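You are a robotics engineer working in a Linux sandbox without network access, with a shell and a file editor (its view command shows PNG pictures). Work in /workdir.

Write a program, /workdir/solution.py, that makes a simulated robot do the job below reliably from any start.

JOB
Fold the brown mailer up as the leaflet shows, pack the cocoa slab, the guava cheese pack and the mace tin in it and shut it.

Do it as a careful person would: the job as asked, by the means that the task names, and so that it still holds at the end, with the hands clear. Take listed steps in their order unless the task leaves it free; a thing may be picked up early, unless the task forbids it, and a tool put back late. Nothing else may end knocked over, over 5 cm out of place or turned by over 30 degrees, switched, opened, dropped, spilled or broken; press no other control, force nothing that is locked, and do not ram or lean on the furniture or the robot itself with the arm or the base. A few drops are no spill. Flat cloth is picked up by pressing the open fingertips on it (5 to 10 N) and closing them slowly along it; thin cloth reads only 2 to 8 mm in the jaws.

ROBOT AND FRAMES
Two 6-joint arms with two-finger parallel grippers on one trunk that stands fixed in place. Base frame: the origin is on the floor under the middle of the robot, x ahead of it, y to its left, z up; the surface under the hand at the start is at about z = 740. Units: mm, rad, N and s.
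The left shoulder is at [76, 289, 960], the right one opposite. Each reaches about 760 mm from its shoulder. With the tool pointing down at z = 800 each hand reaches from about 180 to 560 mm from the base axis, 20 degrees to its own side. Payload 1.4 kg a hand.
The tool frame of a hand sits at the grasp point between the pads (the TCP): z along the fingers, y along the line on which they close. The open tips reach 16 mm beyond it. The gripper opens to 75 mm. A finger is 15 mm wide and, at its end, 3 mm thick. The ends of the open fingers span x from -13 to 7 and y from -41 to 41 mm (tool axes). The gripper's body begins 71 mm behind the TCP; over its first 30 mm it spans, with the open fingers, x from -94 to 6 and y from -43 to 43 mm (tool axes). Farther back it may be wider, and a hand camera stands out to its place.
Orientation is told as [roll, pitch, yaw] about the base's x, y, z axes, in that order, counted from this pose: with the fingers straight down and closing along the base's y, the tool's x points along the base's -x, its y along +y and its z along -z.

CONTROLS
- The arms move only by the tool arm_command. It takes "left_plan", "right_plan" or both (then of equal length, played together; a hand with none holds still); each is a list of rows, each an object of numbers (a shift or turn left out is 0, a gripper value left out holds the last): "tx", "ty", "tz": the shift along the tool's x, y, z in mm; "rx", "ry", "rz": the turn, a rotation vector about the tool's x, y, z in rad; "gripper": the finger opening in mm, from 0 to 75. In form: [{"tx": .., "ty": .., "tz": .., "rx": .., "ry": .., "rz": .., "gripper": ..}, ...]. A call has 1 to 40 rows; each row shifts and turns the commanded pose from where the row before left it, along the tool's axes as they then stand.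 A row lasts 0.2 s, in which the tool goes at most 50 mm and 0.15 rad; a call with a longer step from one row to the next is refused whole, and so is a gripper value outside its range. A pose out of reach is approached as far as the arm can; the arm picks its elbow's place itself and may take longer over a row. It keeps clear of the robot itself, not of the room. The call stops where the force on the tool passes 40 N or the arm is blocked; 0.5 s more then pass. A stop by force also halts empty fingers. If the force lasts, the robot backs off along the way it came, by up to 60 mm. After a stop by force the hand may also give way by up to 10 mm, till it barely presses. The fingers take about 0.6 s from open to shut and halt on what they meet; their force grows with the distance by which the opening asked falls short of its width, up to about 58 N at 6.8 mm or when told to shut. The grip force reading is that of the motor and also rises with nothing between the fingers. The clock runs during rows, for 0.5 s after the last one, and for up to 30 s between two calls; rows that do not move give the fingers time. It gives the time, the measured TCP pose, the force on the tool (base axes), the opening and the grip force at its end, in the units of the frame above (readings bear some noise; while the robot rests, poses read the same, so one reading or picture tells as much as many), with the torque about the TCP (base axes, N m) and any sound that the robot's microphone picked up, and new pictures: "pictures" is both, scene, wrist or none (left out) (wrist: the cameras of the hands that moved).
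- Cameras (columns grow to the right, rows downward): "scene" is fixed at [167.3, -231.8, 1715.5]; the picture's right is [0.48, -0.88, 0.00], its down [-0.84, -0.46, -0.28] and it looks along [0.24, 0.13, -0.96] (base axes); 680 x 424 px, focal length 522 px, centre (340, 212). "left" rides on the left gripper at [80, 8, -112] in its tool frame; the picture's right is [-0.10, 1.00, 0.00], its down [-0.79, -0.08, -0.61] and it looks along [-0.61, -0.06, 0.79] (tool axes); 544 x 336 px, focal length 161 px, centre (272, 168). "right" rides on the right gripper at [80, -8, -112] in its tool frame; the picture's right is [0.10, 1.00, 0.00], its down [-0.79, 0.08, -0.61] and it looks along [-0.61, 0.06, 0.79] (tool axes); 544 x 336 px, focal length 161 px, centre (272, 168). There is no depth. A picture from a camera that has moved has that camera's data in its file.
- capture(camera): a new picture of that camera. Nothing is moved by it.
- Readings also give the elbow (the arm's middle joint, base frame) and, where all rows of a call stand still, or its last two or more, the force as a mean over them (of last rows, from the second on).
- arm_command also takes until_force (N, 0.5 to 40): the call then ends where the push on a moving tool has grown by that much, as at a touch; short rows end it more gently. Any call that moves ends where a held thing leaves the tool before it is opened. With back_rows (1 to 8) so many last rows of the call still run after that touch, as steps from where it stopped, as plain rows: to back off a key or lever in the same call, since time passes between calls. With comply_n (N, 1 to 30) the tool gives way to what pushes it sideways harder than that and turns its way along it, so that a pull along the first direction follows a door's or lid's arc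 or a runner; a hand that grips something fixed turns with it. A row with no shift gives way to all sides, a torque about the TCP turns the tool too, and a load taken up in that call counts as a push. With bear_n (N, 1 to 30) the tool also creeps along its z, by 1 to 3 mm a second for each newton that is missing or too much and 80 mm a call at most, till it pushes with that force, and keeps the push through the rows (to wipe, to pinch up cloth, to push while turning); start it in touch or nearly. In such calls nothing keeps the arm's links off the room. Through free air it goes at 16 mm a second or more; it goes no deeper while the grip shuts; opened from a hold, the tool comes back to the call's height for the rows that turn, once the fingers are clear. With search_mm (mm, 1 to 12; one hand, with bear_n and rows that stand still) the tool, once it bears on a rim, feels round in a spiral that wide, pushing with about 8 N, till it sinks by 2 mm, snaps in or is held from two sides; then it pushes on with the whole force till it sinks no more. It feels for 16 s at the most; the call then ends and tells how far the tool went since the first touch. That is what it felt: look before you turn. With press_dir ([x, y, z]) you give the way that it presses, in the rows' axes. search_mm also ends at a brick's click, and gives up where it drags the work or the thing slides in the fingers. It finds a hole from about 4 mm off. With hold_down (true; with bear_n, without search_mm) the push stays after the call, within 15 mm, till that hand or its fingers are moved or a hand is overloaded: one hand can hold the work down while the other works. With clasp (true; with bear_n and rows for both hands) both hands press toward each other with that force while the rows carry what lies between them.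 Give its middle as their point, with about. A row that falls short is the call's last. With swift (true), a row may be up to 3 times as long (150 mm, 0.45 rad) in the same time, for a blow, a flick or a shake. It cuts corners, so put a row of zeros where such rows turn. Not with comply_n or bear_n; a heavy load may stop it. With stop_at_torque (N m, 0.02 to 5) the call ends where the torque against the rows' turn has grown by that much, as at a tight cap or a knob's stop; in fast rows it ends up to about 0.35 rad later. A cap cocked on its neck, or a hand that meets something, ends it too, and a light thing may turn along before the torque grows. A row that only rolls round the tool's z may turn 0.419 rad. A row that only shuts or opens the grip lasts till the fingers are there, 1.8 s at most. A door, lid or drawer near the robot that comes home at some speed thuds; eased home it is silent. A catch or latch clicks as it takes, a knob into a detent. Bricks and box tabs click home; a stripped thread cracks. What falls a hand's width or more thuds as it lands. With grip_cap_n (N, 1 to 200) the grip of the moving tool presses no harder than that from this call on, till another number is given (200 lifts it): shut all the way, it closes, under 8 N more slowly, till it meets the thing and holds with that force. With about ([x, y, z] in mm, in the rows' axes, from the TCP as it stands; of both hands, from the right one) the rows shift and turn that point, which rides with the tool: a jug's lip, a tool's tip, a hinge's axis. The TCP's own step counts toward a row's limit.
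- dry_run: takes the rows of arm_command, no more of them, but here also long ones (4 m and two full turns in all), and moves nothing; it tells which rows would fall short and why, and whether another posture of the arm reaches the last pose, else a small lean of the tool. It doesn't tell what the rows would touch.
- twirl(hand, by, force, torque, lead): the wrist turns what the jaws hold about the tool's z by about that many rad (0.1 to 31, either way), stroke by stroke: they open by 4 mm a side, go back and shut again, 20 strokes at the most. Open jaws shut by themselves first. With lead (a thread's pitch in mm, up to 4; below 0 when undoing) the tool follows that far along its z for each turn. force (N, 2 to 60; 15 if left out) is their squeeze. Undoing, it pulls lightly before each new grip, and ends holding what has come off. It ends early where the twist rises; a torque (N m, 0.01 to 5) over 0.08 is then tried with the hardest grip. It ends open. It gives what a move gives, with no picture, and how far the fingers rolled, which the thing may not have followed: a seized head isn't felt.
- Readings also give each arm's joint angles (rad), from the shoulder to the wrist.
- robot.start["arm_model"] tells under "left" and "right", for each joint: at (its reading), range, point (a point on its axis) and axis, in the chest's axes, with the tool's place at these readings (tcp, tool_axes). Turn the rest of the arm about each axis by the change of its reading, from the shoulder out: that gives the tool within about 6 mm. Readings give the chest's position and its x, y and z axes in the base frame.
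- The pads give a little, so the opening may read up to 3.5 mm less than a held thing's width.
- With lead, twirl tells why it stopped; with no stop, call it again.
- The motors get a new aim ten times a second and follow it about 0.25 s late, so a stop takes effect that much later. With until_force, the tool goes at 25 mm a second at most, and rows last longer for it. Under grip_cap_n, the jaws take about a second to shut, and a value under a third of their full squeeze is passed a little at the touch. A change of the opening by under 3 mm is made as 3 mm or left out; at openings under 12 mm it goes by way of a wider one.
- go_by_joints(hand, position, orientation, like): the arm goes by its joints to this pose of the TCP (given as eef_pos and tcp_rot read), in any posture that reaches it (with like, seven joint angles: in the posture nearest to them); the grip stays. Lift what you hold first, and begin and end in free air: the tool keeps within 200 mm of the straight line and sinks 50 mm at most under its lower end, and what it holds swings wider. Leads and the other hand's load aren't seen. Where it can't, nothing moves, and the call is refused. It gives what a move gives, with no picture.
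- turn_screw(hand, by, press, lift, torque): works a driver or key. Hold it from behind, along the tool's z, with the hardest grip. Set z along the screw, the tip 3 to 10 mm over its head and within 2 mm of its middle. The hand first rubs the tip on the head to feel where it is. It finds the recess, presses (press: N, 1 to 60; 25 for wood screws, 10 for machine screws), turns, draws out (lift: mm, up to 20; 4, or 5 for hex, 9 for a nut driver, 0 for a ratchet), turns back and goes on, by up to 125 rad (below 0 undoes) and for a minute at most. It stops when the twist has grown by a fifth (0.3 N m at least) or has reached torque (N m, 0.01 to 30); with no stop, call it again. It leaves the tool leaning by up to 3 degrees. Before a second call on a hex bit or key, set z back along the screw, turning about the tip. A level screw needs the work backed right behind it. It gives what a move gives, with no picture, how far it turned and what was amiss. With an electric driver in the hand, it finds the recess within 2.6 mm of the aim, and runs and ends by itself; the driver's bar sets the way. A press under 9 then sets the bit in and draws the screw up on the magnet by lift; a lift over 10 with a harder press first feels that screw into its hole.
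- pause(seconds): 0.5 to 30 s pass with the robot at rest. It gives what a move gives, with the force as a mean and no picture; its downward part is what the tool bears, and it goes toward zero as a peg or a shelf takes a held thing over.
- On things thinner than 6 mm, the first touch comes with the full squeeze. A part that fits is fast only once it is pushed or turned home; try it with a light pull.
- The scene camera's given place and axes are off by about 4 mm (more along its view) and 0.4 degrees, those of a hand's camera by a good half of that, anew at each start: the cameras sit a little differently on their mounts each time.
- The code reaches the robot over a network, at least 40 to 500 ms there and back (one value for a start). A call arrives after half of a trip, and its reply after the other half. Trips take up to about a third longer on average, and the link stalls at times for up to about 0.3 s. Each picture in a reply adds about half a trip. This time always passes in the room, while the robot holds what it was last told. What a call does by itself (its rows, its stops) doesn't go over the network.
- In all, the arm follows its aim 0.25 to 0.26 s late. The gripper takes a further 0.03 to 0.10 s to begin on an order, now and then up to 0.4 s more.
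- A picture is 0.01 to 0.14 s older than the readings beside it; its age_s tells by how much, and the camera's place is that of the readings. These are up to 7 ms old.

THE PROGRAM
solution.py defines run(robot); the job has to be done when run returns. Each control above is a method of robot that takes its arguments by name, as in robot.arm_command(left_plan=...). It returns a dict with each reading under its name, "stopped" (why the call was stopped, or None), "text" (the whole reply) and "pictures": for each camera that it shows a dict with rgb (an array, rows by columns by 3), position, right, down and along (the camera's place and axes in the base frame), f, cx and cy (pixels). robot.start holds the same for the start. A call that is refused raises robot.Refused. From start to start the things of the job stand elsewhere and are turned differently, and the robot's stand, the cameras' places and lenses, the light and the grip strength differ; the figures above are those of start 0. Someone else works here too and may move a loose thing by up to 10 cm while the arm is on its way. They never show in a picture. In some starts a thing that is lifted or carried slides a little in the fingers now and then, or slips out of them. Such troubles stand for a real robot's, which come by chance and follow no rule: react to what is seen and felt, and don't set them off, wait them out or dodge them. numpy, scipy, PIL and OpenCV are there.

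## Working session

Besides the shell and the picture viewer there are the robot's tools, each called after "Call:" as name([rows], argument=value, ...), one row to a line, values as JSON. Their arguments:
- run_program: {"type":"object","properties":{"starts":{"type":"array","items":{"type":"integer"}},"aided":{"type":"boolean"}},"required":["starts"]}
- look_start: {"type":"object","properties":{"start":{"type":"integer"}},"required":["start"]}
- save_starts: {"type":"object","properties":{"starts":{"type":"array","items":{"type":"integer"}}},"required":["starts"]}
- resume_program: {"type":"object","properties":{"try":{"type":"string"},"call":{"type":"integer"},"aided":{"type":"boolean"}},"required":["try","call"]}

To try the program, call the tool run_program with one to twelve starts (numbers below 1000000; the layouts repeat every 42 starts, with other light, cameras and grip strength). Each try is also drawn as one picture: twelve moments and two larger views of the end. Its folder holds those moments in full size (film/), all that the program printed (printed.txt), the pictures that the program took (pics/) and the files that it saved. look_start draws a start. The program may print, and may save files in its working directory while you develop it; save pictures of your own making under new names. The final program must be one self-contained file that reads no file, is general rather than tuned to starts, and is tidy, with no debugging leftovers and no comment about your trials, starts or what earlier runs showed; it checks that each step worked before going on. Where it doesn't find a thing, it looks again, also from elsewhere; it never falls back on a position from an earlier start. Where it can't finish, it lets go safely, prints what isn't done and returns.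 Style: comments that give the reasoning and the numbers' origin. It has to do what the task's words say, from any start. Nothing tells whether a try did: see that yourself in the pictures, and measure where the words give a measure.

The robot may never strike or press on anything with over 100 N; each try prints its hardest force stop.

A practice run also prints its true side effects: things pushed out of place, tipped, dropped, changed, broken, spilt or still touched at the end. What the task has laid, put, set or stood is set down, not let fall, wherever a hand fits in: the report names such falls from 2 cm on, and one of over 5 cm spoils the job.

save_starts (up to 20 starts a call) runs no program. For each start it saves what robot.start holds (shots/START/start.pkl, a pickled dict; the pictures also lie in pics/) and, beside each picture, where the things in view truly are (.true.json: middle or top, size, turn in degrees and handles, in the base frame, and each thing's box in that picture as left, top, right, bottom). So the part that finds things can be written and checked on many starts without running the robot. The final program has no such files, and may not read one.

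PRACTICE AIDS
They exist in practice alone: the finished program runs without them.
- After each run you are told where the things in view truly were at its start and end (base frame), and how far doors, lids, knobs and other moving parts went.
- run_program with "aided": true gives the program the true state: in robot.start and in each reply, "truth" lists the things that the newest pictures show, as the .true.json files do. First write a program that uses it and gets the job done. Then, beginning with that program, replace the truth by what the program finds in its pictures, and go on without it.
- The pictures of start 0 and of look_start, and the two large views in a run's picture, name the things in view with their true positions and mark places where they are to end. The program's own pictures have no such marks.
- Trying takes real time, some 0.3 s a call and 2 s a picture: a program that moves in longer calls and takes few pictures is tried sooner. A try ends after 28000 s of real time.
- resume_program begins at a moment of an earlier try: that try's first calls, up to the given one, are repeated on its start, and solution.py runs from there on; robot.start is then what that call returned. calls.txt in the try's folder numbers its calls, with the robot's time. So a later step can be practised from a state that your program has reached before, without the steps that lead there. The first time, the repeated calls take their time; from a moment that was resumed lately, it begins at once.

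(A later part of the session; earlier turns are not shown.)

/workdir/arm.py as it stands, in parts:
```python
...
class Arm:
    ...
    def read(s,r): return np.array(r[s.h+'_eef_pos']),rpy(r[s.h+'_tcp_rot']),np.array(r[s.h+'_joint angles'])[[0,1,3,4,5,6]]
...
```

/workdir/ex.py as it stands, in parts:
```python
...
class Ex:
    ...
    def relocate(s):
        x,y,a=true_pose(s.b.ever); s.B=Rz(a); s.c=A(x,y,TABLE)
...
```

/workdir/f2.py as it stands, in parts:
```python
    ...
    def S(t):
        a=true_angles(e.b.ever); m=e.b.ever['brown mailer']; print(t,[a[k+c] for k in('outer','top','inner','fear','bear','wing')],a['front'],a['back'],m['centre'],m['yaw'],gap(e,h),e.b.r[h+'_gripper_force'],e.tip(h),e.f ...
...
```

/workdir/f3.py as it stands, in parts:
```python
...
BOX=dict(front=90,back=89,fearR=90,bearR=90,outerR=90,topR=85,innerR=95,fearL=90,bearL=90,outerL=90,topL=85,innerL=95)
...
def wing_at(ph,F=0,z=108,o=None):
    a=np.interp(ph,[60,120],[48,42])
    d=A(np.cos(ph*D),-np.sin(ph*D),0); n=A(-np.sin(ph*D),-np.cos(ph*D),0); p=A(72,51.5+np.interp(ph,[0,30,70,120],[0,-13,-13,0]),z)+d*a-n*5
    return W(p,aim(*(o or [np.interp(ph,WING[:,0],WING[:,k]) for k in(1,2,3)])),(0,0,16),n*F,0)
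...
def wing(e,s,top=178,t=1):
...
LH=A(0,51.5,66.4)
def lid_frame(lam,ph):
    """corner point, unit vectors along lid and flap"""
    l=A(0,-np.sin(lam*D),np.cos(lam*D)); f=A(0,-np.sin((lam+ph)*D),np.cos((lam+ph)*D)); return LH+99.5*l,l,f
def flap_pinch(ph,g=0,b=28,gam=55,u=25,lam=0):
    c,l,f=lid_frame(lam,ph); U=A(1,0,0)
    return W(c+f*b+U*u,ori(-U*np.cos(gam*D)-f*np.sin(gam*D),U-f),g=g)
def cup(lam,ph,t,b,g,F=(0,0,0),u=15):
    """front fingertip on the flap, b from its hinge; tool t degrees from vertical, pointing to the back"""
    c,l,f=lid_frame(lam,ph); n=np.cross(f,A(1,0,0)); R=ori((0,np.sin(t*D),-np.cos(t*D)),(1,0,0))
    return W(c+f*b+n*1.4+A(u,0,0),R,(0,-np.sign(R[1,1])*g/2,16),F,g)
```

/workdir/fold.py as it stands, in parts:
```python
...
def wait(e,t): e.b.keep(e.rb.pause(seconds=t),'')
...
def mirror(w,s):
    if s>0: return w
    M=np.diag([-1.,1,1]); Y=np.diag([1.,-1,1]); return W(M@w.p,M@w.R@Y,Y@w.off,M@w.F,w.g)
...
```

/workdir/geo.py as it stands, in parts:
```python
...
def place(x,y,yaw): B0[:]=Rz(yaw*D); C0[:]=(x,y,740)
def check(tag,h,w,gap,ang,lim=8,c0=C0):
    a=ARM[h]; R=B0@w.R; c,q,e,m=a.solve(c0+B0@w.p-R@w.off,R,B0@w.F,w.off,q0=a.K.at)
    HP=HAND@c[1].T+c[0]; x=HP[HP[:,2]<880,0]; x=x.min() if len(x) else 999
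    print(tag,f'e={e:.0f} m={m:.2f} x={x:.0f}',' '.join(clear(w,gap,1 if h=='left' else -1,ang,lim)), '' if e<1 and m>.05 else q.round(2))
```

```bash
cd /workdir && cat >> f3.py <<'E'
def local(e,p,R,**k): return W(e.B.T@(p-e.c),e.B.T@R,**k)
def pack1(e,name,level,tilt=25):
    t=e.b.ever[name]; c=A(*t['centre']); s=1 if c[1]<0 else -1; h=HN[s]
    d=A(np.cos(t['yaw']*D),np.sin(t['yaw']*D),0); d*=np.sign(d@(A(60,-300*s,0)-c))
    R=ori(-UP*np.cos(tilt*D)-d*np.sin(tilt*D),d); w=local(e,A(c[0],c[1],TABLE+4)-d*3,R,off=(0,0,16))
    e.go(**{h:[w.but(d=(0,0,130),g=66),w.but(d=(0,0,40))]},v=200,grip_cap_n=200); e.go(**{h:[w,w]},v=80)
    e.go(**{h:[w.but(g=0)]*8},grip_cap_n=7,pictures='wrist'); print(name,gap(e,h),e.b.r[h+'_gripper_force'],e.tip(h))
    p=mirror(W((-3,-3,2.8+16*level+5),ori((-np.sin(tilt*D),0,-np.cos(tilt*D)),(1,0,0))),s)
    e.go(**{h:[w.but(d=(0,0,110)),p.but(p=(p.p[0]+30*s,-12,115)),p.but(p=(p.p[0],-3,85))]},v=150,pictures='wrist'); e.relocate()
    e.go(**{h:[p,p]},v=60,pictures='wrist'); g=gap(e,h)+9; e.st('put',h)
    e.go(**{h:[p.but(g=g)]*3+[p.but(p=(p.p[0],-3,90)),p.but(p=(150*s,-30,130))]},v=100,pictures='both'); print(e.b.ever[name]); e.relocate()
def pack(e):
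    for i,n in enumerate(('cocoa slab','guava cheese pack','mace tin')): pack1(e,n,i)
def prefold(e,top=78):
    at=lambda a,g=0,**k:flap_pinch(a,g,gam=58,**k); w=at(0,40); up=-w.R[:,2]
    e.go(right=[w.but(p=(170,20,200)),w.but(d=up*50+A(0,0,0))],v=150,grip_cap_n=200); e.go(right=[w],v=80); e.go(right=[at(0)]*6,grip_cap_n=15,pictures='wrist'); e.st('flap pinched','right')
    e.go(right=[at(a) for a in np.linspace(10,top,8)],v=80,pictures='both'); e.st('folded','right'); wait(e,12)
    w=at(45,30); e.go(right=[at(65),at(55),at(45),w,w,w,w.but(d=-w.R[:,2]*60)],v=80,pictures='both'); e.st('rest'); e.relocate()
def cup2(lam,ph,F=0,g=45,u=15):
    t=np.interp(lam,[0,10,38,56,70],[15,10,8,22,22]); w=cup(lam,ph,t,np.interp(lam,[0,15,56,70],[49,45,40,30]),g,u=u)
    c,l,f=lid_frame(lam,ph); lean=np.interp(lam,[0,56],[32,15]); R=Ry(lean*D)@w.R
    return W(w.p,R,w.off+A(-6,0,0),-np.cross(f,A(1,0,0))*F,g)
def lid_press(lam,F=0,s=62,g=75):
    c,l,f=lid_frame(lam,0); n=np.cross(l,A(1,0,0)); t=np.interp(lam,[68,90],[15,3]); R=Ry(15*D)@ori((0,np.sin(t*D),-np.cos(t*D)),(1,0,0))
    return W(LH+l*s+n*1.4+A(15,0,0),R,(-6,np.sign(R[1,1])*g/2,16),-n*F,g)
def tuck(e):
    G=lambda x,**k:e.go(right=x,pictures='wrist',**k); w=cup2(0,35)
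    G([w.but(d=(90,-10,25)),w.but(d=(0,-8,12))],v=120,grip_cap_n=200)
    G([cup2(0,45,.5),cup2(3,60,1.5),cup2(6,75,2.5)],v=50); e.st('75','right')
    G([cup2(8,90,3),cup2(10,105,3.5),cup2(12,116,3.5)],v=50); e.st('116','right'); wait(e,2)
    G([cup2(l,116,3.5) for l in(20,30,40)],v=50); e.st('l40','right')
    G([cup2(l,116,3.5) for l in(46,52)],v=50); e.st('l52','right')
    G([cup2(l,116,3.5) for l in(58,62)],v=50); e.st('l62','right')
    G([cup2(68,110,2.5)],v=50); e.st('l68','right')
    G([lid_press(70,2,g=55),lid_press(72,3)],v=50); e.st('open','right')
    G([lid_press(80,5),lid_press(90,8)],v=50); e.st('home','right'); wait(e,10)
    G([lid_press(90),lid_press(90).but(d=(30,0,70))],v=80); e.st('free'); wait(e,20); e.b.cap('right'); e.b.cap('scene'); e.st('later')
E
cat > tmp/c21.py <<'E'
import sys; sys.path.insert(0,'/workdir')
from f3 import *
from opt import *
place(366,-4,-91)
for x in((0,35),(6,75),(12,116),(30,116),(52,116),(62,116),(68,110)):
    w=cup2(*x,3); check(x,'right',w,45,{**BOX,'wingR':92,'wingL':92,'flap':x[1],'lid':x[0]},lim=8); print('   ',w.p,w.p+w.R@(-2*w.off*A(0,1,0)))
for l in(70,80,90): w=lid_press(l,5); check(l,'right',w,75,{**BOX,'wingR':90,'wingL':90,'flap':180-l,'lid':l}); print('   ',w.p,w.p+w.R@(-2*w.off*A(0,1,0)))
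w=flap_pinch(0,gam=58); check('ap','right',w.but(d=-w.R[:,2]*50),40,BOX); check('ap0','right',w.but(p=(170,20,200)),40,BOX)
for s in(1,-1):
  p=mirror(W((-3,-3,8),ori((-np.sin(25*D),0,-np.cos(25*D)),(1,0,0))),s); check('put',HN[s],p,54,BOX)
E
python3 tmp/c21.py
cat > solution.py <<'E'
import sys; sys.path.insert(0,'/workdir')
from f3 import *
def run(robot):
    e=Ex(robot,34); e.arm['left'].trim+=A(6.1,-.6,0); pack(e); wing(e,1); wing(e,-1)
E
```

```text
(0, 35) e=0 m=0.85 x=999 flap/tip:0 flap/finger:0 
    [ 15.   24.5 206.8] [ 21.2  68.  216.7]
(6, 75) e=0 m=0.94 x=999 flap/tip:0 flap/finger:1 
    [ 15.   -5.5 174.2] [ 19.7  38.5 182.2]
(12, 116) e=0 m=1.04 x=347 lid/tip:0 lid/finger:0 flap/tip:0 flap/finger:0 
    [ 15.   -6.1 136.6] [ 18.7  38.2 143.4]
(30, 116) e=0 m=1.02 x=336 lid/tip:0 lid/finger:0 flap/tip:0 flap/finger:6 
    [ 15.  -23.6 117.6] [ 17.6  20.9 123.7]
(52, 116) e=0 m=1.05 x=327 lid/tip:0 lid/finger:1 flap/tip:0 flap/finger:7 
    [ 15.  -36.7  88.3] [ 19.1   5.9 102.3]
(62, 116) e=0 m=1.01 x=326 lid/tip:0 lid/finger:3 flap/tip:1 flap/finger:6 
    [ 15.  -39.   77.5] [19.4  2.7 93.8]
(68, 110) e=0 m=0.99 x=322 front/tip:4 lid/tip:0 lid/finger:3 flap/tip:1 flap/finger:6 
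    [ 15.  -43.3  72.3] [19.4 -1.5 88.6]
70 e=0 m=1.01 x=242 lid/tip:0 lid/finger:5 
    [15.  -6.3 88.9] [ 10.3 -79.1  71.5]
80 e=0 m=1.03 x=250 lid/tip:0 lid/finger:7 
    [15.  -9.3 78.5] [ 12.1 -83.5  67.9]
90 e=0 m=0.97 x=261 lid/tip:0 lid/finger:8 
    [ 15.  -10.5  67.8] [ 14.  -85.4  64. ]
ap e=0 m=0.40 x=999  
ap0 e=0 m=0.45 x=999  
put e=0 m=1.21 x=319 base/tip:3 front/finger:0 front/body:5 back/finger:5 lid/finger:4 
put e=0 m=1.19 x=319 base/tip:3 front/finger:0 front/body:5 back/finger:5 lid/finger:4 
```

```bash
cd /workdir && sed -i 's/w.off+A(-6,0,0)/w.off+A(6,0,0)/; s/R,(-6,np.sign(R\[1,1\])/R,(6,np.sign(R[1,1])/; s/W((-3,-3,2.8+16/W((-3,-1,2.8+16/; s/p.p\[0\],-3,/p.p[0],-1,/g' f3.py && grep -n "A(6,0,0)\|(6,np.sign" f3.py | cut -c1-120
```

```text
51:    return W(w.p,R,w.off+A(6,0,0),-np.cross(f,A(1,0,0))*F,g)
54:    return W(LH+l*s+n*1.4+A(15,0,0),R,(6,np.sign(R[1,1])*g/2,16),-n*F,g)
```

Call:
resume_program(try="066_start34", call=189, aided=true)

```text
start 34: the program crashed; ended at 489 s after 9 calls; force stops 0; side effects: gift guava is still touched; spice mailer flap is still touched; cocoa slab was let fall 4 cm into its place; picture: runs/068_start34/film.png
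truly, at the start (base frame, mm): brown mailer middle [341.0, 49.0, 741.0], turned -81.0 degrees; cocoa slab middle [543.0, 255.0, 748.0], turned -61.0 degrees; brown mailer inside top [345.0, 50.0, 743.0], turned -81.0 degrees; guava cheese pack middle [552.0, 411.0, 748.0], turned -31.0 degrees; mace tin middle [595.0, -233.0, 748.0], turned -163.0 degrees; brown mailer right wall top middle [365.0, -101.0, 741.0], turned to -0.0 degrees (shut 90.0, open 0.0); brown mailer right outer wall middle [359.0, -65.0, 741.0], turned to -0.0 degrees (shut 90.0, open 0.0); brown mailer right front ear middle [276.0, -65.0, 741.0], turned to -0.0 degrees (shut 90.0, open 0.0); brown mailer right inner wall middle [370.0, -135.0, 741.0], turned to -0.0 degrees (shut 90.0, open 0.0); brown mailer right back ear middle [439.0, -39.0, 741.0], turned to 0.0 degrees (shut 90.0, open 0.0); brown mailer front wall middle [259.0, 36.0, 741.0], turned to 0.0 degrees (shut 90.0, open 0.0); brown mailer left inner wall middle [313.0, 234.0, 741.0], turned to -0.0 degrees (shut 90.0, open 0.0); brown mailer left wall top middle [318.0, 199.0, 741.0], turned to -0.0 degrees (shut 90.0, open 0.0); brown mailer left outer wall middle [324.0, 164.0, 741.0], turned to -0.0 degrees (shut 90.0, open 0.0); brown mailer back wall middle [425.0, 62.0, 741.0], turned to -0.0 degrees (shut 90.0, open 0.0); brown mailer left front ear middle [244.0, 138.0, 741.0], turned to -0.0 degrees (shut 90.0, open 0.0)
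truly, at the end (base frame, mm): brown mailer middle [420.0, -186.0, 742.0], turned 0.0 degrees; cocoa slab middle [351.0, -71.0, 748.0], turned -66.0 degrees; brown mailer inside top [420.0, -182.0, 744.0], turned 0.0 degrees; guava cheese pack middle [548.0, 404.0, 748.0], turned -30.0 degrees; mace tin middle [595.0, -233.0, 748.0], turned -163.0 degrees; brown mailer lid middle [420.0, -134.0, 856.0], turned to -0.0 degrees (shut 90.0, open 0.0); brown mailer left wall top middle [340.0, -185.0, 807.0], turned to 89.9 degrees (shut 90.0, open 0.0); brown mailer left lid wing middle [325.0, -134.0, 856.0], turned to 1.2 degrees (shut 90.0, open 0.0); brown mailer left outer wall middle [336.0, -185.0, 775.0], turned to 89.6 degrees (shut 90.0, open 0.0); brown mailer tuck flap middle [420.0, -133.0, 935.0], turned to -1.5 degrees (shut 90.0, open 0.0); brown mailer back wall middle [420.0, -135.0, 774.0], turned to 90.5 degrees (shut 90.0, open 0.0); brown mailer front wall middle [420.0, -238.0, 775.0], turned to 89.5 degrees (shut 90.0, open 0.0); brown mailer right wall top middle [500.0, -186.0, 808.0], turned to 79.2 degrees (shut 90.0, open 0.0); brown mailer right lid wing middle [516.0, -135.0, 856.0], turned to 1.2 degrees (shut 90.0, open 0.0); brown mailer right inner wall middle [496.0, -186.0, 777.0], turned to 100.1 degrees (shut 90.0, open 0.0); brown mailer right back ear middle [500.0, -158.0, 773.0], turned to 89.5 degrees (shut 90.0, open 0.0)
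truly, parts that move: brown mailer right wall top turns from 90 (shut) to 0 (open) degrees: -0 at the start, -0 to 79.2 on the way, 79.2 at the end; brown mailer right outer wall turns from 90 (shut) to 0 (open) degrees: -0 at the start, -0 to 89.7 on the way, 89.7 at the end; brown mailer right front ear turns from 90 (shut) to 0 (open) degrees: -0 at the start, -0 to -0 on the way, -0 at the end; brown mailer right inner wall turns from 90 (shut) to 0 (open) degrees: -0 at the start, -0 to 100.1 on the way, 100.1 at the end; brown mailer right back ear turns from 90 (shut) to 0 (open) degrees: 0 at the start, 0 to 89.5 on the way, 89.5 at the end; brown mailer front wall turns from 90 (shut) to 0 (open) degrees: 0 at the start, 0 to 89.5 on the way, 89.5 at the end; brown mailer left inner wall turns from 90 (shut) to 0 (open) degrees: -0 at the start, -0 to 89.5 on the way, 89.5 at the end; brown mailer left wall top turns from 90 (shut) to 0 (open) degrees: -0 at the start, -0 to 90 on the way, 89.9 at the end
cocoa slab 44.6 6.7 [-256.   181.6    9.7]
HIT left flap/body [-27. -12. 115.]
HIT left flap/body [ 3.  -1.   7.8]
HIT left lid/body [ 3.  -1.   7.8]
RESYNC  left None [('left hand out of reach, approached as far as the arm can', 'row 8 (row 8: the arm would meet the other arm; short by 12.0 mm and 0.07 rad)')]
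put front=89 back=91 lid=1 flap=-4 topR=79 wingR=1 bearL=90 outerL=90 topL=90 innerL=90 wingL=2 | [419, -187, 741] 0  l[-37.1  48.5  58.1]F[0. 0. 0.]
HIT left flap/body [ 3.  -1.   7.8]
HIT left lid/body [ 3.  -1.   7.8]
BODY left [-150.  -30.  130.] 88.0
RESYNC  left None [('left hand out of reach, approached as far as the arm can', 'row 1 (row 1: the arm would meet the other arm; short by 16.0 mm and 0.087 rad)')]
{'name': 'cocoa slab', 'centre': [351.0, -71.0, 748.0], 'size': [85.0, 45.0, 16.0], 'yaw': -66.0, 'tilt': 0, 'foot_top_z': [740.0, 756.0]}
guava cheese pack 41.9 5.7 [132.2 592.6   1.7]
HIT left flap/body [-27. -12. 115.]
Traceback (most recent call last):
  File "solution.py", line 4, in run
    e=Ex(robot,34); e.arm['left'].trim+=A(6.1,-.6,0); pack(e); wing(e,1); wing(e,-1)
                                                      ~~~~^^^
  File "/workdir/f3.py", line 42, in pack
    for i,n in enumerate(('cocoa slab','guava cheese pack','mace tin')): pack1(e,n,i)
                                                                         ~~~~~^^^^^^^
  File "/workdir/f3.py", line 38, in pack1
    e.go(**{h:[w.but(d=(0,0,110)),p.but(p=(p.p[0]+30*s,-12,115)),p.but(p=(p.p[0],-1,85))]},v=150,pictures='wrist'); e.relocate()
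    ~~~~^^^^^^^^^^^^^^^^^^^^^^^^^^^^^^^^^^^^^^^^^^^^^^^^^^^^^^^^^^^^^^^^^^^^^^^^^^^^^^^^^^^^^^^^^^^^^^^^^^^^^^^^^^
  File "/workdir/ex.py", line 54, in go
    if e>2 or m<-.02: raise RuntimeError(f'UNREACH {h} {t.p} {e:.1f} {q.round(2)} {m:.2f}')
                      ^^^^^^^^^^^^^^^^^^^^^^^^^^^^^^^^^^^^^^^^^^^^^^^^^^^^^^^^^^^^^^^^^^^^^
RuntimeError: UNREACH left [-27. -12. 115.] 15.8 [1.  1.1 0.5 1.2 1.9 0.9] 0.37
```

```bash
cd /workdir && python3 - <<'E'
s=open('/workdir/f3.py').read()
s=s.replace("[w.but(d=(0,0,110)),p.but(p=(p.p[0]+30*s,-12,115))","[w.but(d=(0,0,100)),p.but(p=(240*s,-12,105)),p.but(p=(p.p[0]+30*s,-8,105))")
s=s.replace("p.but(p=(150*s,-30,130))]","p.but(p=(240*s,-20,130))]")
s=s.replace("    e.go(**{h:[w.but(d=(0,0,130),g=66)","    e.go(**{h:[W((240*s,-20,130),e.B.T@e.at[h][1])]},v=200)\n    e.go(**{h:[w.but(d=(0,0,110),g=66)")
s=s.replace("def pack(e):\n","def pack(e):\n    e.go(right=[W((240,-20,130),e.B.T@e.at['right'][1])],v=200)\n")
open('/workdir/f3.py','w').write(s)
E
```

```text
(no output)
```

Call:
resume_program(try="066_start34", call=189, aided=true)

```text
start 34: the program ran to its end; ended at 595 s after 50 calls; force stops 0; side effects: none; picture: runs/069_start34/film.png
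truly, at the start (base frame, mm): brown mailer middle [341.0, 49.0, 741.0], turned -81.0 degrees; cocoa slab middle [543.0, 255.0, 748.0], turned -61.0 degrees; brown mailer inside top [345.0, 50.0, 743.0], turned -81.0 degrees; guava cheese pack middle [552.0, 411.0, 748.0], turned -31.0 degrees; mace tin middle [595.0, -233.0, 748.0], turned -163.0 degrees; brown mailer right wall top middle [365.0, -101.0, 741.0], turned to -0.0 degrees (shut 90.0, open 0.0); brown mailer right outer wall middle [359.0, -65.0, 741.0], turned to -0.0 degrees (shut 90.0, open 0.0); brown mailer right front ear middle [276.0, -65.0, 741.0], turned to -0.0 degrees (shut 90.0, open 0.0); brown mailer right inner wall middle [370.0, -135.0, 741.0], turned to -0.0 degrees (shut 90.0, open 0.0); brown mailer right back ear middle [439.0, -39.0, 741.0], turned to 0.0 degrees (shut 90.0, open 0.0); brown mailer front wall middle [259.0, 36.0, 741.0], turned to 0.0 degrees (shut 90.0, open 0.0); brown mailer left inner wall middle [313.0, 234.0, 741.0], turned to -0.0 degrees (shut 90.0, open 0.0); brown mailer left wall top middle [318.0, 199.0, 741.0], turned to -0.0 degrees (shut 90.0, open 0.0); brown mailer left outer wall middle [324.0, 164.0, 741.0], turned to -0.0 degrees (shut 90.0, open 0.0); brown mailer back wall middle [425.0, 62.0, 741.0], turned to -0.0 degrees (shut 90.0, open 0.0); brown mailer left front ear middle [244.0, 138.0, 741.0], turned to -0.0 degrees (shut 90.0, open 0.0)
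truly, at the end (base frame, mm): brown mailer middle [363.0, -5.0, 741.0], turned -89.0 degrees; cocoa slab middle [366.0, -10.0, 751.0], turned -88.0 degrees; brown mailer inside top [367.0, -5.0, 743.0], turned -89.0 degrees; guava cheese pack middle [369.0, -15.0, 767.0], turned -89.0 degrees; mace tin middle [365.0, -8.0, 783.0], turned -91.0 degrees; brown mailer left lid wing middle [407.0, 90.0, 856.0], turned to 20.6 degrees (shut 90.0, open 0.0); brown mailer left wall top middle [361.0, 75.0, 807.0], turned to 90.0 degrees (shut 90.0, open 0.0); brown mailer right wall top middle [364.0, -85.0, 807.0], turned to 79.2 degrees (shut 90.0, open 0.0); brown mailer left outer wall middle [361.0, 79.0, 774.0], turned to 89.6 degrees (shut 90.0, open 0.0); brown mailer right lid wing middle [394.0, -74.0, 857.0], turned to 96.0 degrees (shut 90.0, open 0.0); brown mailer left inner wall middle [362.0, 71.0, 775.0], turned to 89.4 degrees (shut 90.0, open 0.0); brown mailer right outer wall middle [364.0, -88.0, 774.0], turned to 89.7 degrees (shut 90.0, open 0.0); brown mailer right inner wall middle [364.0, -81.0, 776.0], turned to 100.1 degrees (shut 90.0, open 0.0); brown mailer lid middle [417.0, -4.0, 856.0], turned to -1.3 degrees (shut 90.0, open 0.0); brown mailer tuck flap middle [420.0, -4.0, 935.0], turned to -1.1 degrees (shut 90.0, open 0.0); brown mailer front wall middle [311.0, -6.0, 774.0], turned to 89.4 degrees (shut 90.0, open 0.0)
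truly, parts that move: brown mailer right wall top turns from 90 (shut) to 0 (open) degrees: -0 at the start, -0 to 79.2 on the way, 79.2 at the end; brown mailer right outer wall turns from 90 (shut) to 0 (open) degrees: -0 at the start, -0 to 89.7 on the way, 89.7 at the end; brown mailer right front ear turns from 90 (shut) to 0 (open) degrees: -0 at the start, -0 to 89.5 on the way, 89.5 at the end; brown mailer right inner wall turns from 90 (shut) to 0 (open) degrees: -0 at the start, -0 to 100.1 on the way, 100.1 at the end; brown mailer right back ear turns from 90 (shut) to 0 (open) degrees: 0 at the start, 0 to 89.5 on the way, 89.5 at the end; brown mailer front wall turns from 90 (shut) to 0 (open) degrees: 0 at the start, 0 to 90.4 on the way, 89.4 at the end; brown mailer left inner wall turns from 90 (shut) to 0 (open) degrees: -0 at the start, -0 to 89.4 on the way, 89.4 at the end; brown mailer left wall top turns from 90 (shut) to 0 (open) degrees: -0 at the start, -0 to 90 on the way, 90 at the end
innerL=89 wingL=1 | [358, -3, 741] -90  r[-3.5  5.4 47.1]F[-1.8  0.2 -3.7]
{'name': 'mace tin', 'centre': [363.0, -7.0, 783.0], 'size': [62.0, 44.0, 16.0], 'yaw': -91.0, 'tilt': 0, 'foot_top_z': [775.0, 791.0]}
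pinched front=89 back=89 lid=-1 outerR=90 topR=79 innerR=100 wingR=1 outerL=90 topL=90 innerL=89 wingL=1 | [358, -4, 741] -89  l[-41.7 -49.4  51.9]F[ 1.2  0.6 -9.5]
wing 15 front=90 back=91 outerR=90 topR=79 innerR=100 wingR=13 fearL=90 outerL=90 topL=90 innerL=89 wingL=1 | [358, -4, 742] -89 1 r[119.4  41.3 110.3]F[-0.  -2.  -0.3]
wing 50 front=90 back=91 lid=6 outerR=90 topR=79 innerR=100 wingR=50 outerL=90 topL=90 innerL=89 wingL=1 | [358, -4, 742] -89 1 r[108.    8.8 111.2]F[-3.4 -0.6 -0.9]
wing 100 front=89 lid=1 flap=-1 fearR=90 outerR=90 topR=79 innerR=100 wingR=100 outerL=90 topL=90 innerL=89 | [358, -4, 741] -89  r[ 69.5   7.  112.4]F[-2.8  0.2 -0.4]
wing 150 front=89 back=89 lid=-4 flap=-1 outerR=90 topR=79 innerR=100 wingR=150 outerL=90 topL=90 innerL=89 | [358, -4, 741] -89  r[ 39.9  33.3 114.7]F[-3.1  2.6 -1.2]
wing 178 front=89 back=86 lid=-10 flap=-1 topR=79 innerR=100 wingR=172 bearL=89 outerL=90 topL=90 innerL=89 | [358, -4, 741] -89  r[ 34.7  60.2 123.9]F[-4.   5.3 -2.8]
rest front=89 back=89 lid=-2 outerR=90 topR=79 innerR=100 wingR=96 outerL=90 topL=90 innerL=89 wingL=1 | [358, -4, 741] -89 
pinched front=90 back=89 lid=-1 outerR=90 topR=79 innerR=100 wingR=96 outerL=90 topL=90 innerL=89 wingL=1 | [363, -5, 742] -89  r[ 44.1 -47.9  51.3]F[ -2.4   0.7 -10.3]
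wing 15 front=90 back=91 fearR=90 outerR=90 topR=79 innerR=100 wingR=96 outerL=90 topL=90 innerL=89 wingL=18 | [362, -4, 742] -89 1 l[-116.1   39.8  112.2]F[-2.4 -2.7 -0.4]
wing 50 front=89 back=91 outerR=90 topR=79 innerR=100 wingR=96 outerL=90 topL=90 innerL=89 wingL=21 | [363, -4, 741] -89  l[-102.7    0.   111. ]F[-1.5 -0.8 -0.3]
wing 100 front=89 outerR=90 topR=79 innerR=100 wingR=96 fearL=89 outerL=90 topL=90 innerL=89 wingL=21 | [363, -4, 741] -89  l[-64.    3.5 115.8]F[-0.9 -0.3 -0.2]
wing 150 front=89 flap=-1 outerR=90 topR=79 innerR=100 wingR=96 outerL=90 topL=90 innerL=89 wingL=21 | [363, -4, 741] -89  l[-36.5  36.  120.9]F[ 1.3  1.3 -0.8]
HIT left wingL/body [-31.8  38.3 108. ]
wing 178 front=89 back=89 lid=-6 flap=-1 outerR=90 topR=79 innerR=100 wingR=96 topL=90 innerL=89 wingL=21 | [363, -4, 741] -89  l[-32.8  59.9 124. ]F[ 2.3  3.5 -2. ]
rest front=89 back=89 lid=-1 outerR=90 topR=79 innerR=100 wingR=96 outerL=90 topL=90 innerL=89 wingL=21 | [363, -4, 742] -89
```

```bash
cd /workdir && tail -1 runs/069_start34/calls.txt && sed -i 's/a=np.interp(ph,\[60,120\],\[48,42\])/a=np.interp(ph,[30,70],[44,41])/; s/\[0,-13,-13,0\]/[0,-7,-6,0]/' f3.py
cat > solution.py <<'E'
import sys; sys.path.insert(0,'/workdir')
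from f3 import *
def run(robot):
    e=Ex(robot,34); e.arm['left'].trim+=A(6.1,-.6,0); wing(e,-1); e.go(left=[W((-240,-20,130),e.B.T@e.at['left'][1])],v=200); prefold(e); tuck(e)
E
```

```text
239 594.6 s arm_command
```

Call:
resume_program(try="069_start34", call=239, aided=true)

```text
start 34: the program ran to its end; ended at 705 s after 36 calls; force stops 0; side effects: none; picture: runs/070_start34/film.png
truly, at the start (base frame, mm): brown mailer middle [341.0, 49.0, 741.0], turned -81.0 degrees; cocoa slab middle [543.0, 255.0, 748.0], turned -61.0 degrees; brown mailer inside top [345.0, 50.0, 743.0], turned -81.0 degrees; guava cheese pack middle [552.0, 411.0, 748.0], turned -31.0 degrees; mace tin middle [595.0, -233.0, 748.0], turned -163.0 degrees; brown mailer right wall top middle [365.0, -101.0, 741.0], turned to -0.0 degrees (shut 90.0, open 0.0); brown mailer right outer wall middle [359.0, -65.0, 741.0], turned to -0.0 degrees (shut 90.0, open 0.0); brown mailer right front ear middle [276.0, -65.0, 741.0], turned to -0.0 degrees (shut 90.0, open 0.0); brown mailer right inner wall middle [370.0, -135.0, 741.0], turned to -0.0 degrees (shut 90.0, open 0.0); brown mailer right back ear middle [439.0, -39.0, 741.0], turned to 0.0 degrees (shut 90.0, open 0.0); brown mailer front wall middle [259.0, 36.0, 741.0], turned to 0.0 degrees (shut 90.0, open 0.0); brown mailer left inner wall middle [313.0, 234.0, 741.0], turned to -0.0 degrees (shut 90.0, open 0.0); brown mailer left wall top middle [318.0, 199.0, 741.0], turned to -0.0 degrees (shut 90.0, open 0.0); brown mailer left outer wall middle [324.0, 164.0, 741.0], turned to -0.0 degrees (shut 90.0, open 0.0); brown mailer back wall middle [425.0, 62.0, 741.0], turned to -0.0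 degrees (shut 90.0, open 0.0); brown mailer left front ear middle [244.0, 138.0, 741.0], turned to -0.0 degrees (shut 90.0, open 0.0)
truly, at the end (base frame, mm): brown mailer middle [335.0, -2.0, 741.0], turned -95.0 degrees; cocoa slab middle [339.0, -8.0, 751.0], turned -96.0 degrees; guava cheese pack middle [339.0, -13.0, 767.0], turned -96.0 degrees; mace tin middle [337.0, -7.0, 783.0], turned -96.0 degrees; brown mailer tuck flap middle [341.0, -2.0, 906.0], turned to 77.7 degrees (shut 90.0, open 0.0); brown mailer right lid wing middle [348.0, -73.0, 852.0], turned to 95.1 degrees (shut 90.0, open 0.0); brown mailer lid middle [378.0, -5.0, 856.0], turned to 9.2 degrees (shut 90.0, open 0.0); brown mailer right wall top middle [328.0, -81.0, 807.0], turned to 79.2 degrees (shut 90.0, open 0.0); brown mailer left lid wing middle [361.0, 66.0, 852.0], turned to 95.1 degrees (shut 90.0, open 0.0); brown mailer right inner wall middle [328.0, -78.0, 776.0], turned to 100.1 degrees (shut 90.0, open 0.0); brown mailer right outer wall middle [328.0, -85.0, 774.0], turned to 89.7 degrees (shut 90.0, open 0.0); brown mailer back wall middle [386.0, -6.0, 774.0], turned to 90.4 degrees (shut 90.0, open 0.0); brown mailer front wall middle [284.0, 3.0, 774.0], turned to 89.5 degrees (shut 90.0, open 0.0); brown mailer left wall top middle [343.0, 78.0, 807.0], turned to 89.9 degrees (shut 90.0, open 0.0); brown mailer left inner wall middle [342.0, 75.0, 775.0], turned to 89.5 degrees (shut 90.0, open 0.0); brown mailer left outer wall middle [343.0, 82.0, 774.0], turned to 89.6 degrees (shut 90.0, open 0.0)
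truly, parts that move: brown mailer right wall top turns from 90 (shut) to 0 (open) degrees: -0 at the start, -0 to 79.2 on the way, 79.2 at the end; brown mailer right outer wall turns from 90 (shut) to 0 (open) degrees: -0 at the start, -0 to 89.7 on the way, 89.7 at the end; brown mailer right front ear turns from 90 (shut) to 0 (open) degrees: -0 at the start, -0 to 89.5 on the way, 89.5 at the end; brown mailer right inner wall turns from 90 (shut) to 0 (open) degrees: -0 at the start, -0 to 100.1 on the way, 100.1 at the end; brown mailer right back ear turns from 90 (shut) to 0 (open) degrees: 0 at the start, 0 to 89.5 on the way, 89.5 at the end; brown mailer front wall turns from 90 (shut) to 0 (open) degrees: 0 at the start, 0 to 90.3 on the way, 89.5 at the end; brown mailer left inner wall turns from 90 (shut) to 0 (open) degrees: -0 at the start, -0 to 89.5 on the way, 89.5 at the end; brown mailer left wall top turns from 90 (shut) to 0 (open) degrees: -0 at the start, -0 to 90 on the way, 89.9 at the end
-3 flap=-1 outerR=90 topR=79 innerR=100 wingR=96 outerL=90 topL=90 innerL=90 wingL=144 | [367, -5, 741] -90  l[-37.5  32.  114.6]F[-0.5  0.1  0.8]
wing 178 front=89 back=88 lid=-7 flap=-1 bearR=90 outerR=90 topR=79 innerR=100 wingR=96 topL=90 wingL=172 | [367, -5, 741] -90  l[-33.3  58.8 124.5]F[ 2.1  3.6 -1.7]
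rest front=89 back=89 lid=-2 outerR=90 topR=79 innerR=100 wingR=96 outerL=90 topL=90 innerL=90 wingL=95 | [367, -5, 742] -90 
flap pinched back=89 flap=1 outerR=90 topR=79 innerR=100 wingR=96 outerL=90 topL=90 innerL=90 wingL=95 | [368, -4, 741] -90  r[ 26.1  54.3 198.2]F[-0.7 -0.1 -1.3]
folded front=90 back=90 lid=8 flap=69 outerR=90 topR=79 innerR=100 wingR=96 topL=90 innerL=90 wingL=95 | [387, 0, 742] -89  r[ 23.9  25.7 172.6]F[ 2.  -3.5  1.4]
rest front=90 lid=2 flap=40 outerR=90 topR=79 innerR=100 wingR=96 outerL=90 topL=90 innerL=90 wingL=95 | [386, 0, 741] -90 
75 front=90 back=91 lid=12 flap=53 topR=79 innerR=100 wingR=96 outerL=90 topL=90 innerL=90 wingL=95 | [386, 0, 741] -90  r[ 17.6  -2.3 178.1]F[-1.5 -0.1 -4.3]
116 front=90 back=91 lid=12 flap=108 outerR=90 topR=79 innerR=100 wingR=96 topL=90 innerL=90 wingL=95 | [386, 0, 741] -90  r[ 17.2   5.1 149.7]F[-2.8  2.4 -7.2]
l40 front=90 back=91 lid=10 flap=131 outerR=90 topR=79 innerR=100 wingR=95 topL=90 innerL=90 wingL=95 | [386, 0, 741] -90  r[ 12.7  -3.3 122. ]F[-1.7  0.6 -5.3]
l52 front=90 back=91 lid=18 flap=138 outerR=90 topR=79 innerR=100 wingR=95 topL=90 innerL=90 wingL=95 | [386, 0, 742] -90  r[ 12.   -7.6 106.6]F[-1.4  0.3 -3.9]
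l62 front=90 back=91 lid=22 flap=140 fearR=90 outerR=90 topR=79 innerR=100 wingR=95 topL=90 wingL=95 | [386, 0, 741] -90  r[11.6 -8.9 99.4]F[-1.6  0.3 -4.2]
l68 front=90 back=91 lid=25 flap=138 fearR=90 outerR=90 topR=79 innerR=100 wingR=95 topL=90 wingL=95 | [386, 0, 741] -90  r[ 10.4 -13.1  94. ]F[-1.4 -1.  -4. ]
open front=90 back=91 lid=14 flap=84 outerR=90 topR=79 innerR=100 wingR=95 topL=90 innerL=90 wingL=95 | [343, 2, 741] -94  r[15.6 -1.2 91.5]F[-0.7 -1.5 -3.8]
HIT right flap/body [15.  -9.3 78.5]
home front=90 back=90 lid=10 flap=88 outerR=90 topR=79 innerR=100 wingR=95 topL=90 innerL=90 wingL=95 | [343, 2, 742] -94  r[16.9  3.2 87.1]F[ -3.1   1.3 -15. ]
HIT right flap/body [ 15.  -10.5  67.8]
free front=90 back=90 lid=9 flap=78 outerR=90 topR=79 innerR=100 wingR=95 topL=90 innerL=90 wingL=95 | [335, -2, 741] -95 
later front=90 back=90 lid=9 flap=78 outerR=90 topR=79 innerR=100 wingR=95 outerL=90 topL=90 innerL=90 wingL=95 | [335, -2, 741] -95
```

```bash
cd /workdir
sed -n '20,24p' runs/070_start34/log.txt | cut -c1-110; sed -n '258,262p' runs/070_start34/calls.txt
cat >> f3.py <<'E'
class Servo:
    """carries a command offset that cancels the arm's lag"""
    def __init__(s,e,h,lim=35): s.e,s.h,s.b,s.lim=e,h,np.zeros(3),lim
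    def go(s,ws,tag=None,gain=.8,**k):
        for i,w in enumerate(ws):
            s.e.go(**{s.h:[w.but(d=s.b)]},v=60,**k,**(dict(pictures='wrist') if tag and i==len(ws)-1 else {}))
            err=w.p-s.e.tip(s.h); s.b=s.b+gain*err; s.b*=min(1,s.lim/np.linalg.norm(s.b))
        if tag: s.e.st(tag,s.h); print('     err',err,'bias',s.b)
def tuck(e):
    G=lambda x,**k:e.go(right=x,pictures='wrist',**k); w=cup2(0,32)
    G([w.but(d=(90,-10,25)),w.but(d=(0,-8,12))],v=120,grip_cap_n=200); S=Servo(e,'right')
    f=lambda l,p,F:cup2(l,p).but(F=F)
    S.go([f(0,38,(0,0,0)),f(3,50,(0,0,-1)),f(6,62,(0,0,-2)),f(9,75,(0,0,-2.5))],'75')
    S.go([f(12,90,(0,0,-3)),f(14,104,(0,0,-3)),f(16,116,(0,0,-3))],'116')
    S.go([f(l,116,(0,0,-3)) for l in(22,28,34,40)],'l40')
    S.go([f(l,116,(0,0,-3)) for l in(45,50)],'l50')
    S.go([f(l,116,(0,0,-3)) for l in(55,60)],'l60')
    S.go([f(66,111,(0,0,-3))],'l66')
    G([lid_press(68,2,g=55),lid_press(70,3)],v=50); e.st('open','right')
    G([lid_press(80,5),lid_press(90,8)],v=50); e.st('home','right'); print(e.b.r.get('heard')); wait(e,10)
    G([lid_press(90),lid_press(90).but(d=(30,0,70))],v=80); e.st('free'); wait(e,20); e.b.cap('right'); e.b.cap('scene'); e.st('later')
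E
cat > solution.py <<'E'
import sys; sys.path.insert(0,'/workdir')
from f3 import *
def run(robot):
    e=Ex(robot,34); tuck(e)
E
```

```text
#22 t=657.2  r: p=[419.6, -11.2, 996.3] e=[-0.6, 1.9, -4.9] F=[-1.9, -2.1, -1.2] g=44.6  
#23 t=659.1  r: p=[401.3, -9.7, 949.5] e=[-10.4, -2.7, -16.2] F=[3.3, 1.7, 3.1] g=44.5  
#24 t=660.7  r: p=[408.9, -8.5, 920.9] e=[-1.5, -2.7, -19.7] F=[0.6, 0.8, 5.5] g=44.6  
#26 t=665.4  r: p=[399.1, -0.2, 892.8] e=[-7.7, -1.3, -16.3] F=[0.0, 0.0, 2.5] g=44.6  
#27 t=666.4  r: p=[390.0, 1.8, 879.6] e=[-9.2, -0.7, -12.8] F=[0.5, -0.3, 1.3] g=44.8  
258 638.5 s arm_command
259 651.2 s pause
260 654.6 s arm_command
261 657.2 s arm_command
262 659.1 s arm_command
```

Call:
resume_program(try="070_start34", call=260, aided=true)

```text
start 34: the program ran to its end; ended at 709 s after 24 calls; force stops 0; side effects: none; picture: runs/071_start34/film.png
truly, at the start (base frame, mm): brown mailer middle [341.0, 49.0, 741.0], turned -81.0 degrees; cocoa slab middle [543.0, 255.0, 748.0], turned -61.0 degrees; brown mailer inside top [345.0, 50.0, 743.0], turned -81.0 degrees; guava cheese pack middle [552.0, 411.0, 748.0], turned -31.0 degrees; mace tin middle [595.0, -233.0, 748.0], turned -163.0 degrees; brown mailer right wall top middle [365.0, -101.0, 741.0], turned to -0.0 degrees (shut 90.0, open 0.0); brown mailer right outer wall middle [359.0, -65.0, 741.0], turned to -0.0 degrees (shut 90.0, open 0.0); brown mailer right front ear middle [276.0, -65.0, 741.0], turned to -0.0 degrees (shut 90.0, open 0.0); brown mailer right inner wall middle [370.0, -135.0, 741.0], turned to -0.0 degrees (shut 90.0, open 0.0); brown mailer right back ear middle [439.0, -39.0, 741.0], turned to 0.0 degrees (shut 90.0, open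 0.0); brown mailer front wall middle [259.0, 36.0, 741.0], turned to 0.0 degrees (shut 90.0, open 0.0); brown mailer left inner wall middle [313.0, 234.0, 741.0], turned to -0.0 degrees (shut 90.0, open 0.0); brown mailer left wall top middle [318.0, 199.0, 741.0], turned to -0.0 degrees (shut 90.0, open 0.0); brown mailer left outer wall middle [324.0, 164.0, 741.0], turned to -0.0 degrees (shut 90.0, open 0.0); brown mailer back wall middle [425.0, 62.0, 741.0], turned to -0.0 degrees (shut 90.0, open 0.0); brown mailer left front ear middle [244.0, 138.0, 741.0], turned to -0.0 degrees (shut 90.0, open 0.0)
truly, at the end (base frame, mm): brown mailer middle [377.0, 0.0, 741.0], turned -92.0 degrees; guava cheese pack middle [379.0, -11.0, 767.0], turned -93.0 degrees; mace tin middle [377.0, -6.0, 783.0], turned -94.0 degrees; brown mailer tuck flap middle [322.0, 2.0, 854.0], turned to 62.8 degrees (shut 90.0, open 0.0); brown mailer lid middle [387.0, -1.0, 837.0], turned to 51.9 degrees (shut 90.0, open 0.0); brown mailer right lid wing middle [371.0, -70.0, 817.0], turned to 95.3 degrees (shut 90.0, open 0.0); brown mailer right wall top middle [374.0, -81.0, 807.0], turned to 79.2 degrees (shut 90.0, open 0.0); brown mailer right inner wall middle [374.0, -77.0, 776.0], turned to 100.1 degrees (shut 90.0, open 0.0); brown mailer front wall middle [326.0, 1.0, 774.0], turned to 90.3 degrees (shut 90.0, open 0.0); brown mailer right outer wall middle [374.0, -84.0, 774.0], turned to 89.7 degrees (shut 90.0, open 0.0); brown mailer left lid wing middle [376.0, 69.0, 817.0], turned to 95.2 degrees (shut 90.0, open 0.0); brown mailer back wall middle [428.0, -2.0, 774.0], turned to 91.2 degrees (shut 90.0, open 0.0); brown mailer left wall top middle [380.0, 80.0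, 807.0], turned to 89.9 degrees (shut 90.0, open 0.0); brown mailer left inner wall middle [380.0, 76.0, 775.0], turned to 89.5 degrees (shut 90.0, open 0.0); brown mailer left outer wall middle [380.0, 83.0, 774.0], turned to 89.6 degrees (shut 90.0, open 0.0); leaflet middle [786.0, -18.0, 873.0], turned -98.0 degrees
truly, parts that move: brown mailer right wall top turns from 90 (shut) to 0 (open) degrees: -0 at the start, -0 to 79.2 on the way, 79.2 at the end; brown mailer right outer wall turns from 90 (shut) to 0 (open) degrees: -0 at the start, -0 to 89.7 on the way, 89.7 at the end; brown mailer right front ear turns from 90 (shut) to 0 (open) degrees: -0 at the start, -0 to 89.5 on the way, 89.5 at the end; brown mailer right inner wall turns from 90 (shut) to 0 (open) degrees: -0 at the start, -0 to 100.1 on the way, 100.1 at the end; brown mailer right back ear turns from 90 (shut) to 0 (open) degrees: 0 at the start, 0 to 0 on the way, 0 at the end; brown mailer front wall turns from 90 (shut) to 0 (open) degrees: 0 at the start, 0 to 90.3 on the way, 90.3 at the end; brown mailer left inner wall turns from 90 (shut) to 0 (open) degrees: -0 at the start, -0 to 89.5 on the way, 89.5 at the end; brown mailer left wall top turns from 90 (shut) to 0 (open) degrees: -0 at the start, -0 to 89.9 on the way, 89.9 at the end
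75 front=90 back=91 lid=13 flap=61 topR=79 innerR=100 wingR=96 outerL=90 topL=90 innerL=90 wingL=95 | [386, 0, 741] -90  r[ 15.6  -9.1 174.1]F[-1.7 -0.  -4.9]
     err [-0.6 -1.1 -3.2] bias [-2.1 -6.2 -6. ]
116 front=90 back=91 lid=22 flap=115 outerR=90 topR=79 innerR=100 wingR=96 topL=90 innerL=90 wingL=95 | [386, 0, 741] -90  r[ 16.6 -15.3 128.8]F[-1.6  1.2 -4.9]
     err [-1.6  5.1  4.3] bias [-5.1  3.2 -2.5]
l40 front=90 back=91 lid=28 flap=128 outerR=90 topR=79 innerR=100 wingR=95 topL=90 innerL=90 wingL=95 | [386, 0, 741] -90  r[ 12.5 -21.2 106.1]F[-1.7 -1.6 -5.4]
     err [ 2.5 -9.6 -1.2] bias [ -1.6 -13.7  -8.4]
l50 front=90 back=91 lid=44 flap=123 outerR=90 topR=79 innerR=100 wingR=95 topL=90 innerL=90 wingL=95 | [381, 0, 741] -92  r[ 11.8 -38.3  91. ]F[-0.6 -2.1 -4.4]
     err [3.2 2.3 0.1] bias [  3.7 -16.5  -8.6]
l60 front=90 back=91 lid=53 flap=121 fearR=90 outerR=90 topR=79 innerR=100 wingR=95 topL=90 wingL=95 | [381, 0, 741] -92  r[ 13.8 -41.1  80.9]F[-0.5 -0.8 -5.7]
     err [ 1.2  2.4 -1.7] bias [  6.8 -12.1 -10.2]
l66 front=90 back=91 lid=58 flap=119 outerR=90 topR=79 innerR=100 wingR=95 topL=90 innerL=90 wingL=95 | [381, 0, 741] -92  r[ 13.7 -44.1  76.5]F[-0.8  0.2 -7.2]
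     err [ 1.3  1.5 -2.4] bias [  7.8 -10.9 -12.1]
open front=90 back=91 lid=57 flap=92 outerR=90 topR=79 innerR=100 wingR=95 topL=90 innerL=90 wingL=95 | [379, 0, 741] -92  r[15.9  0.2 92.3]F[-0.5 -2.3 -2.8]
home front=90 back=91 lid=84 flap=61 outerR=90 topR=79 innerR=100 wingR=95 topL=90 innerL=90 wingL=95 | [377, 0, 741] -92  r[17.7 -8.7 69.7]F[-0.9  0.1 -8.7]
None
free front=90 back=91 lid=52 flap=63 outerR=90 topR=79 innerR=100 wingR=95 topL=90 innerL=90 wingL=95 | [377, 0, 741] -92 
later front=90 back=91 lid=52 flap=63 outerR=90 topR=79 innerR=100 wingR=95 outerL=90 topL=90 innerL=90 wingL=95 | [377, 0, 741] -92
```

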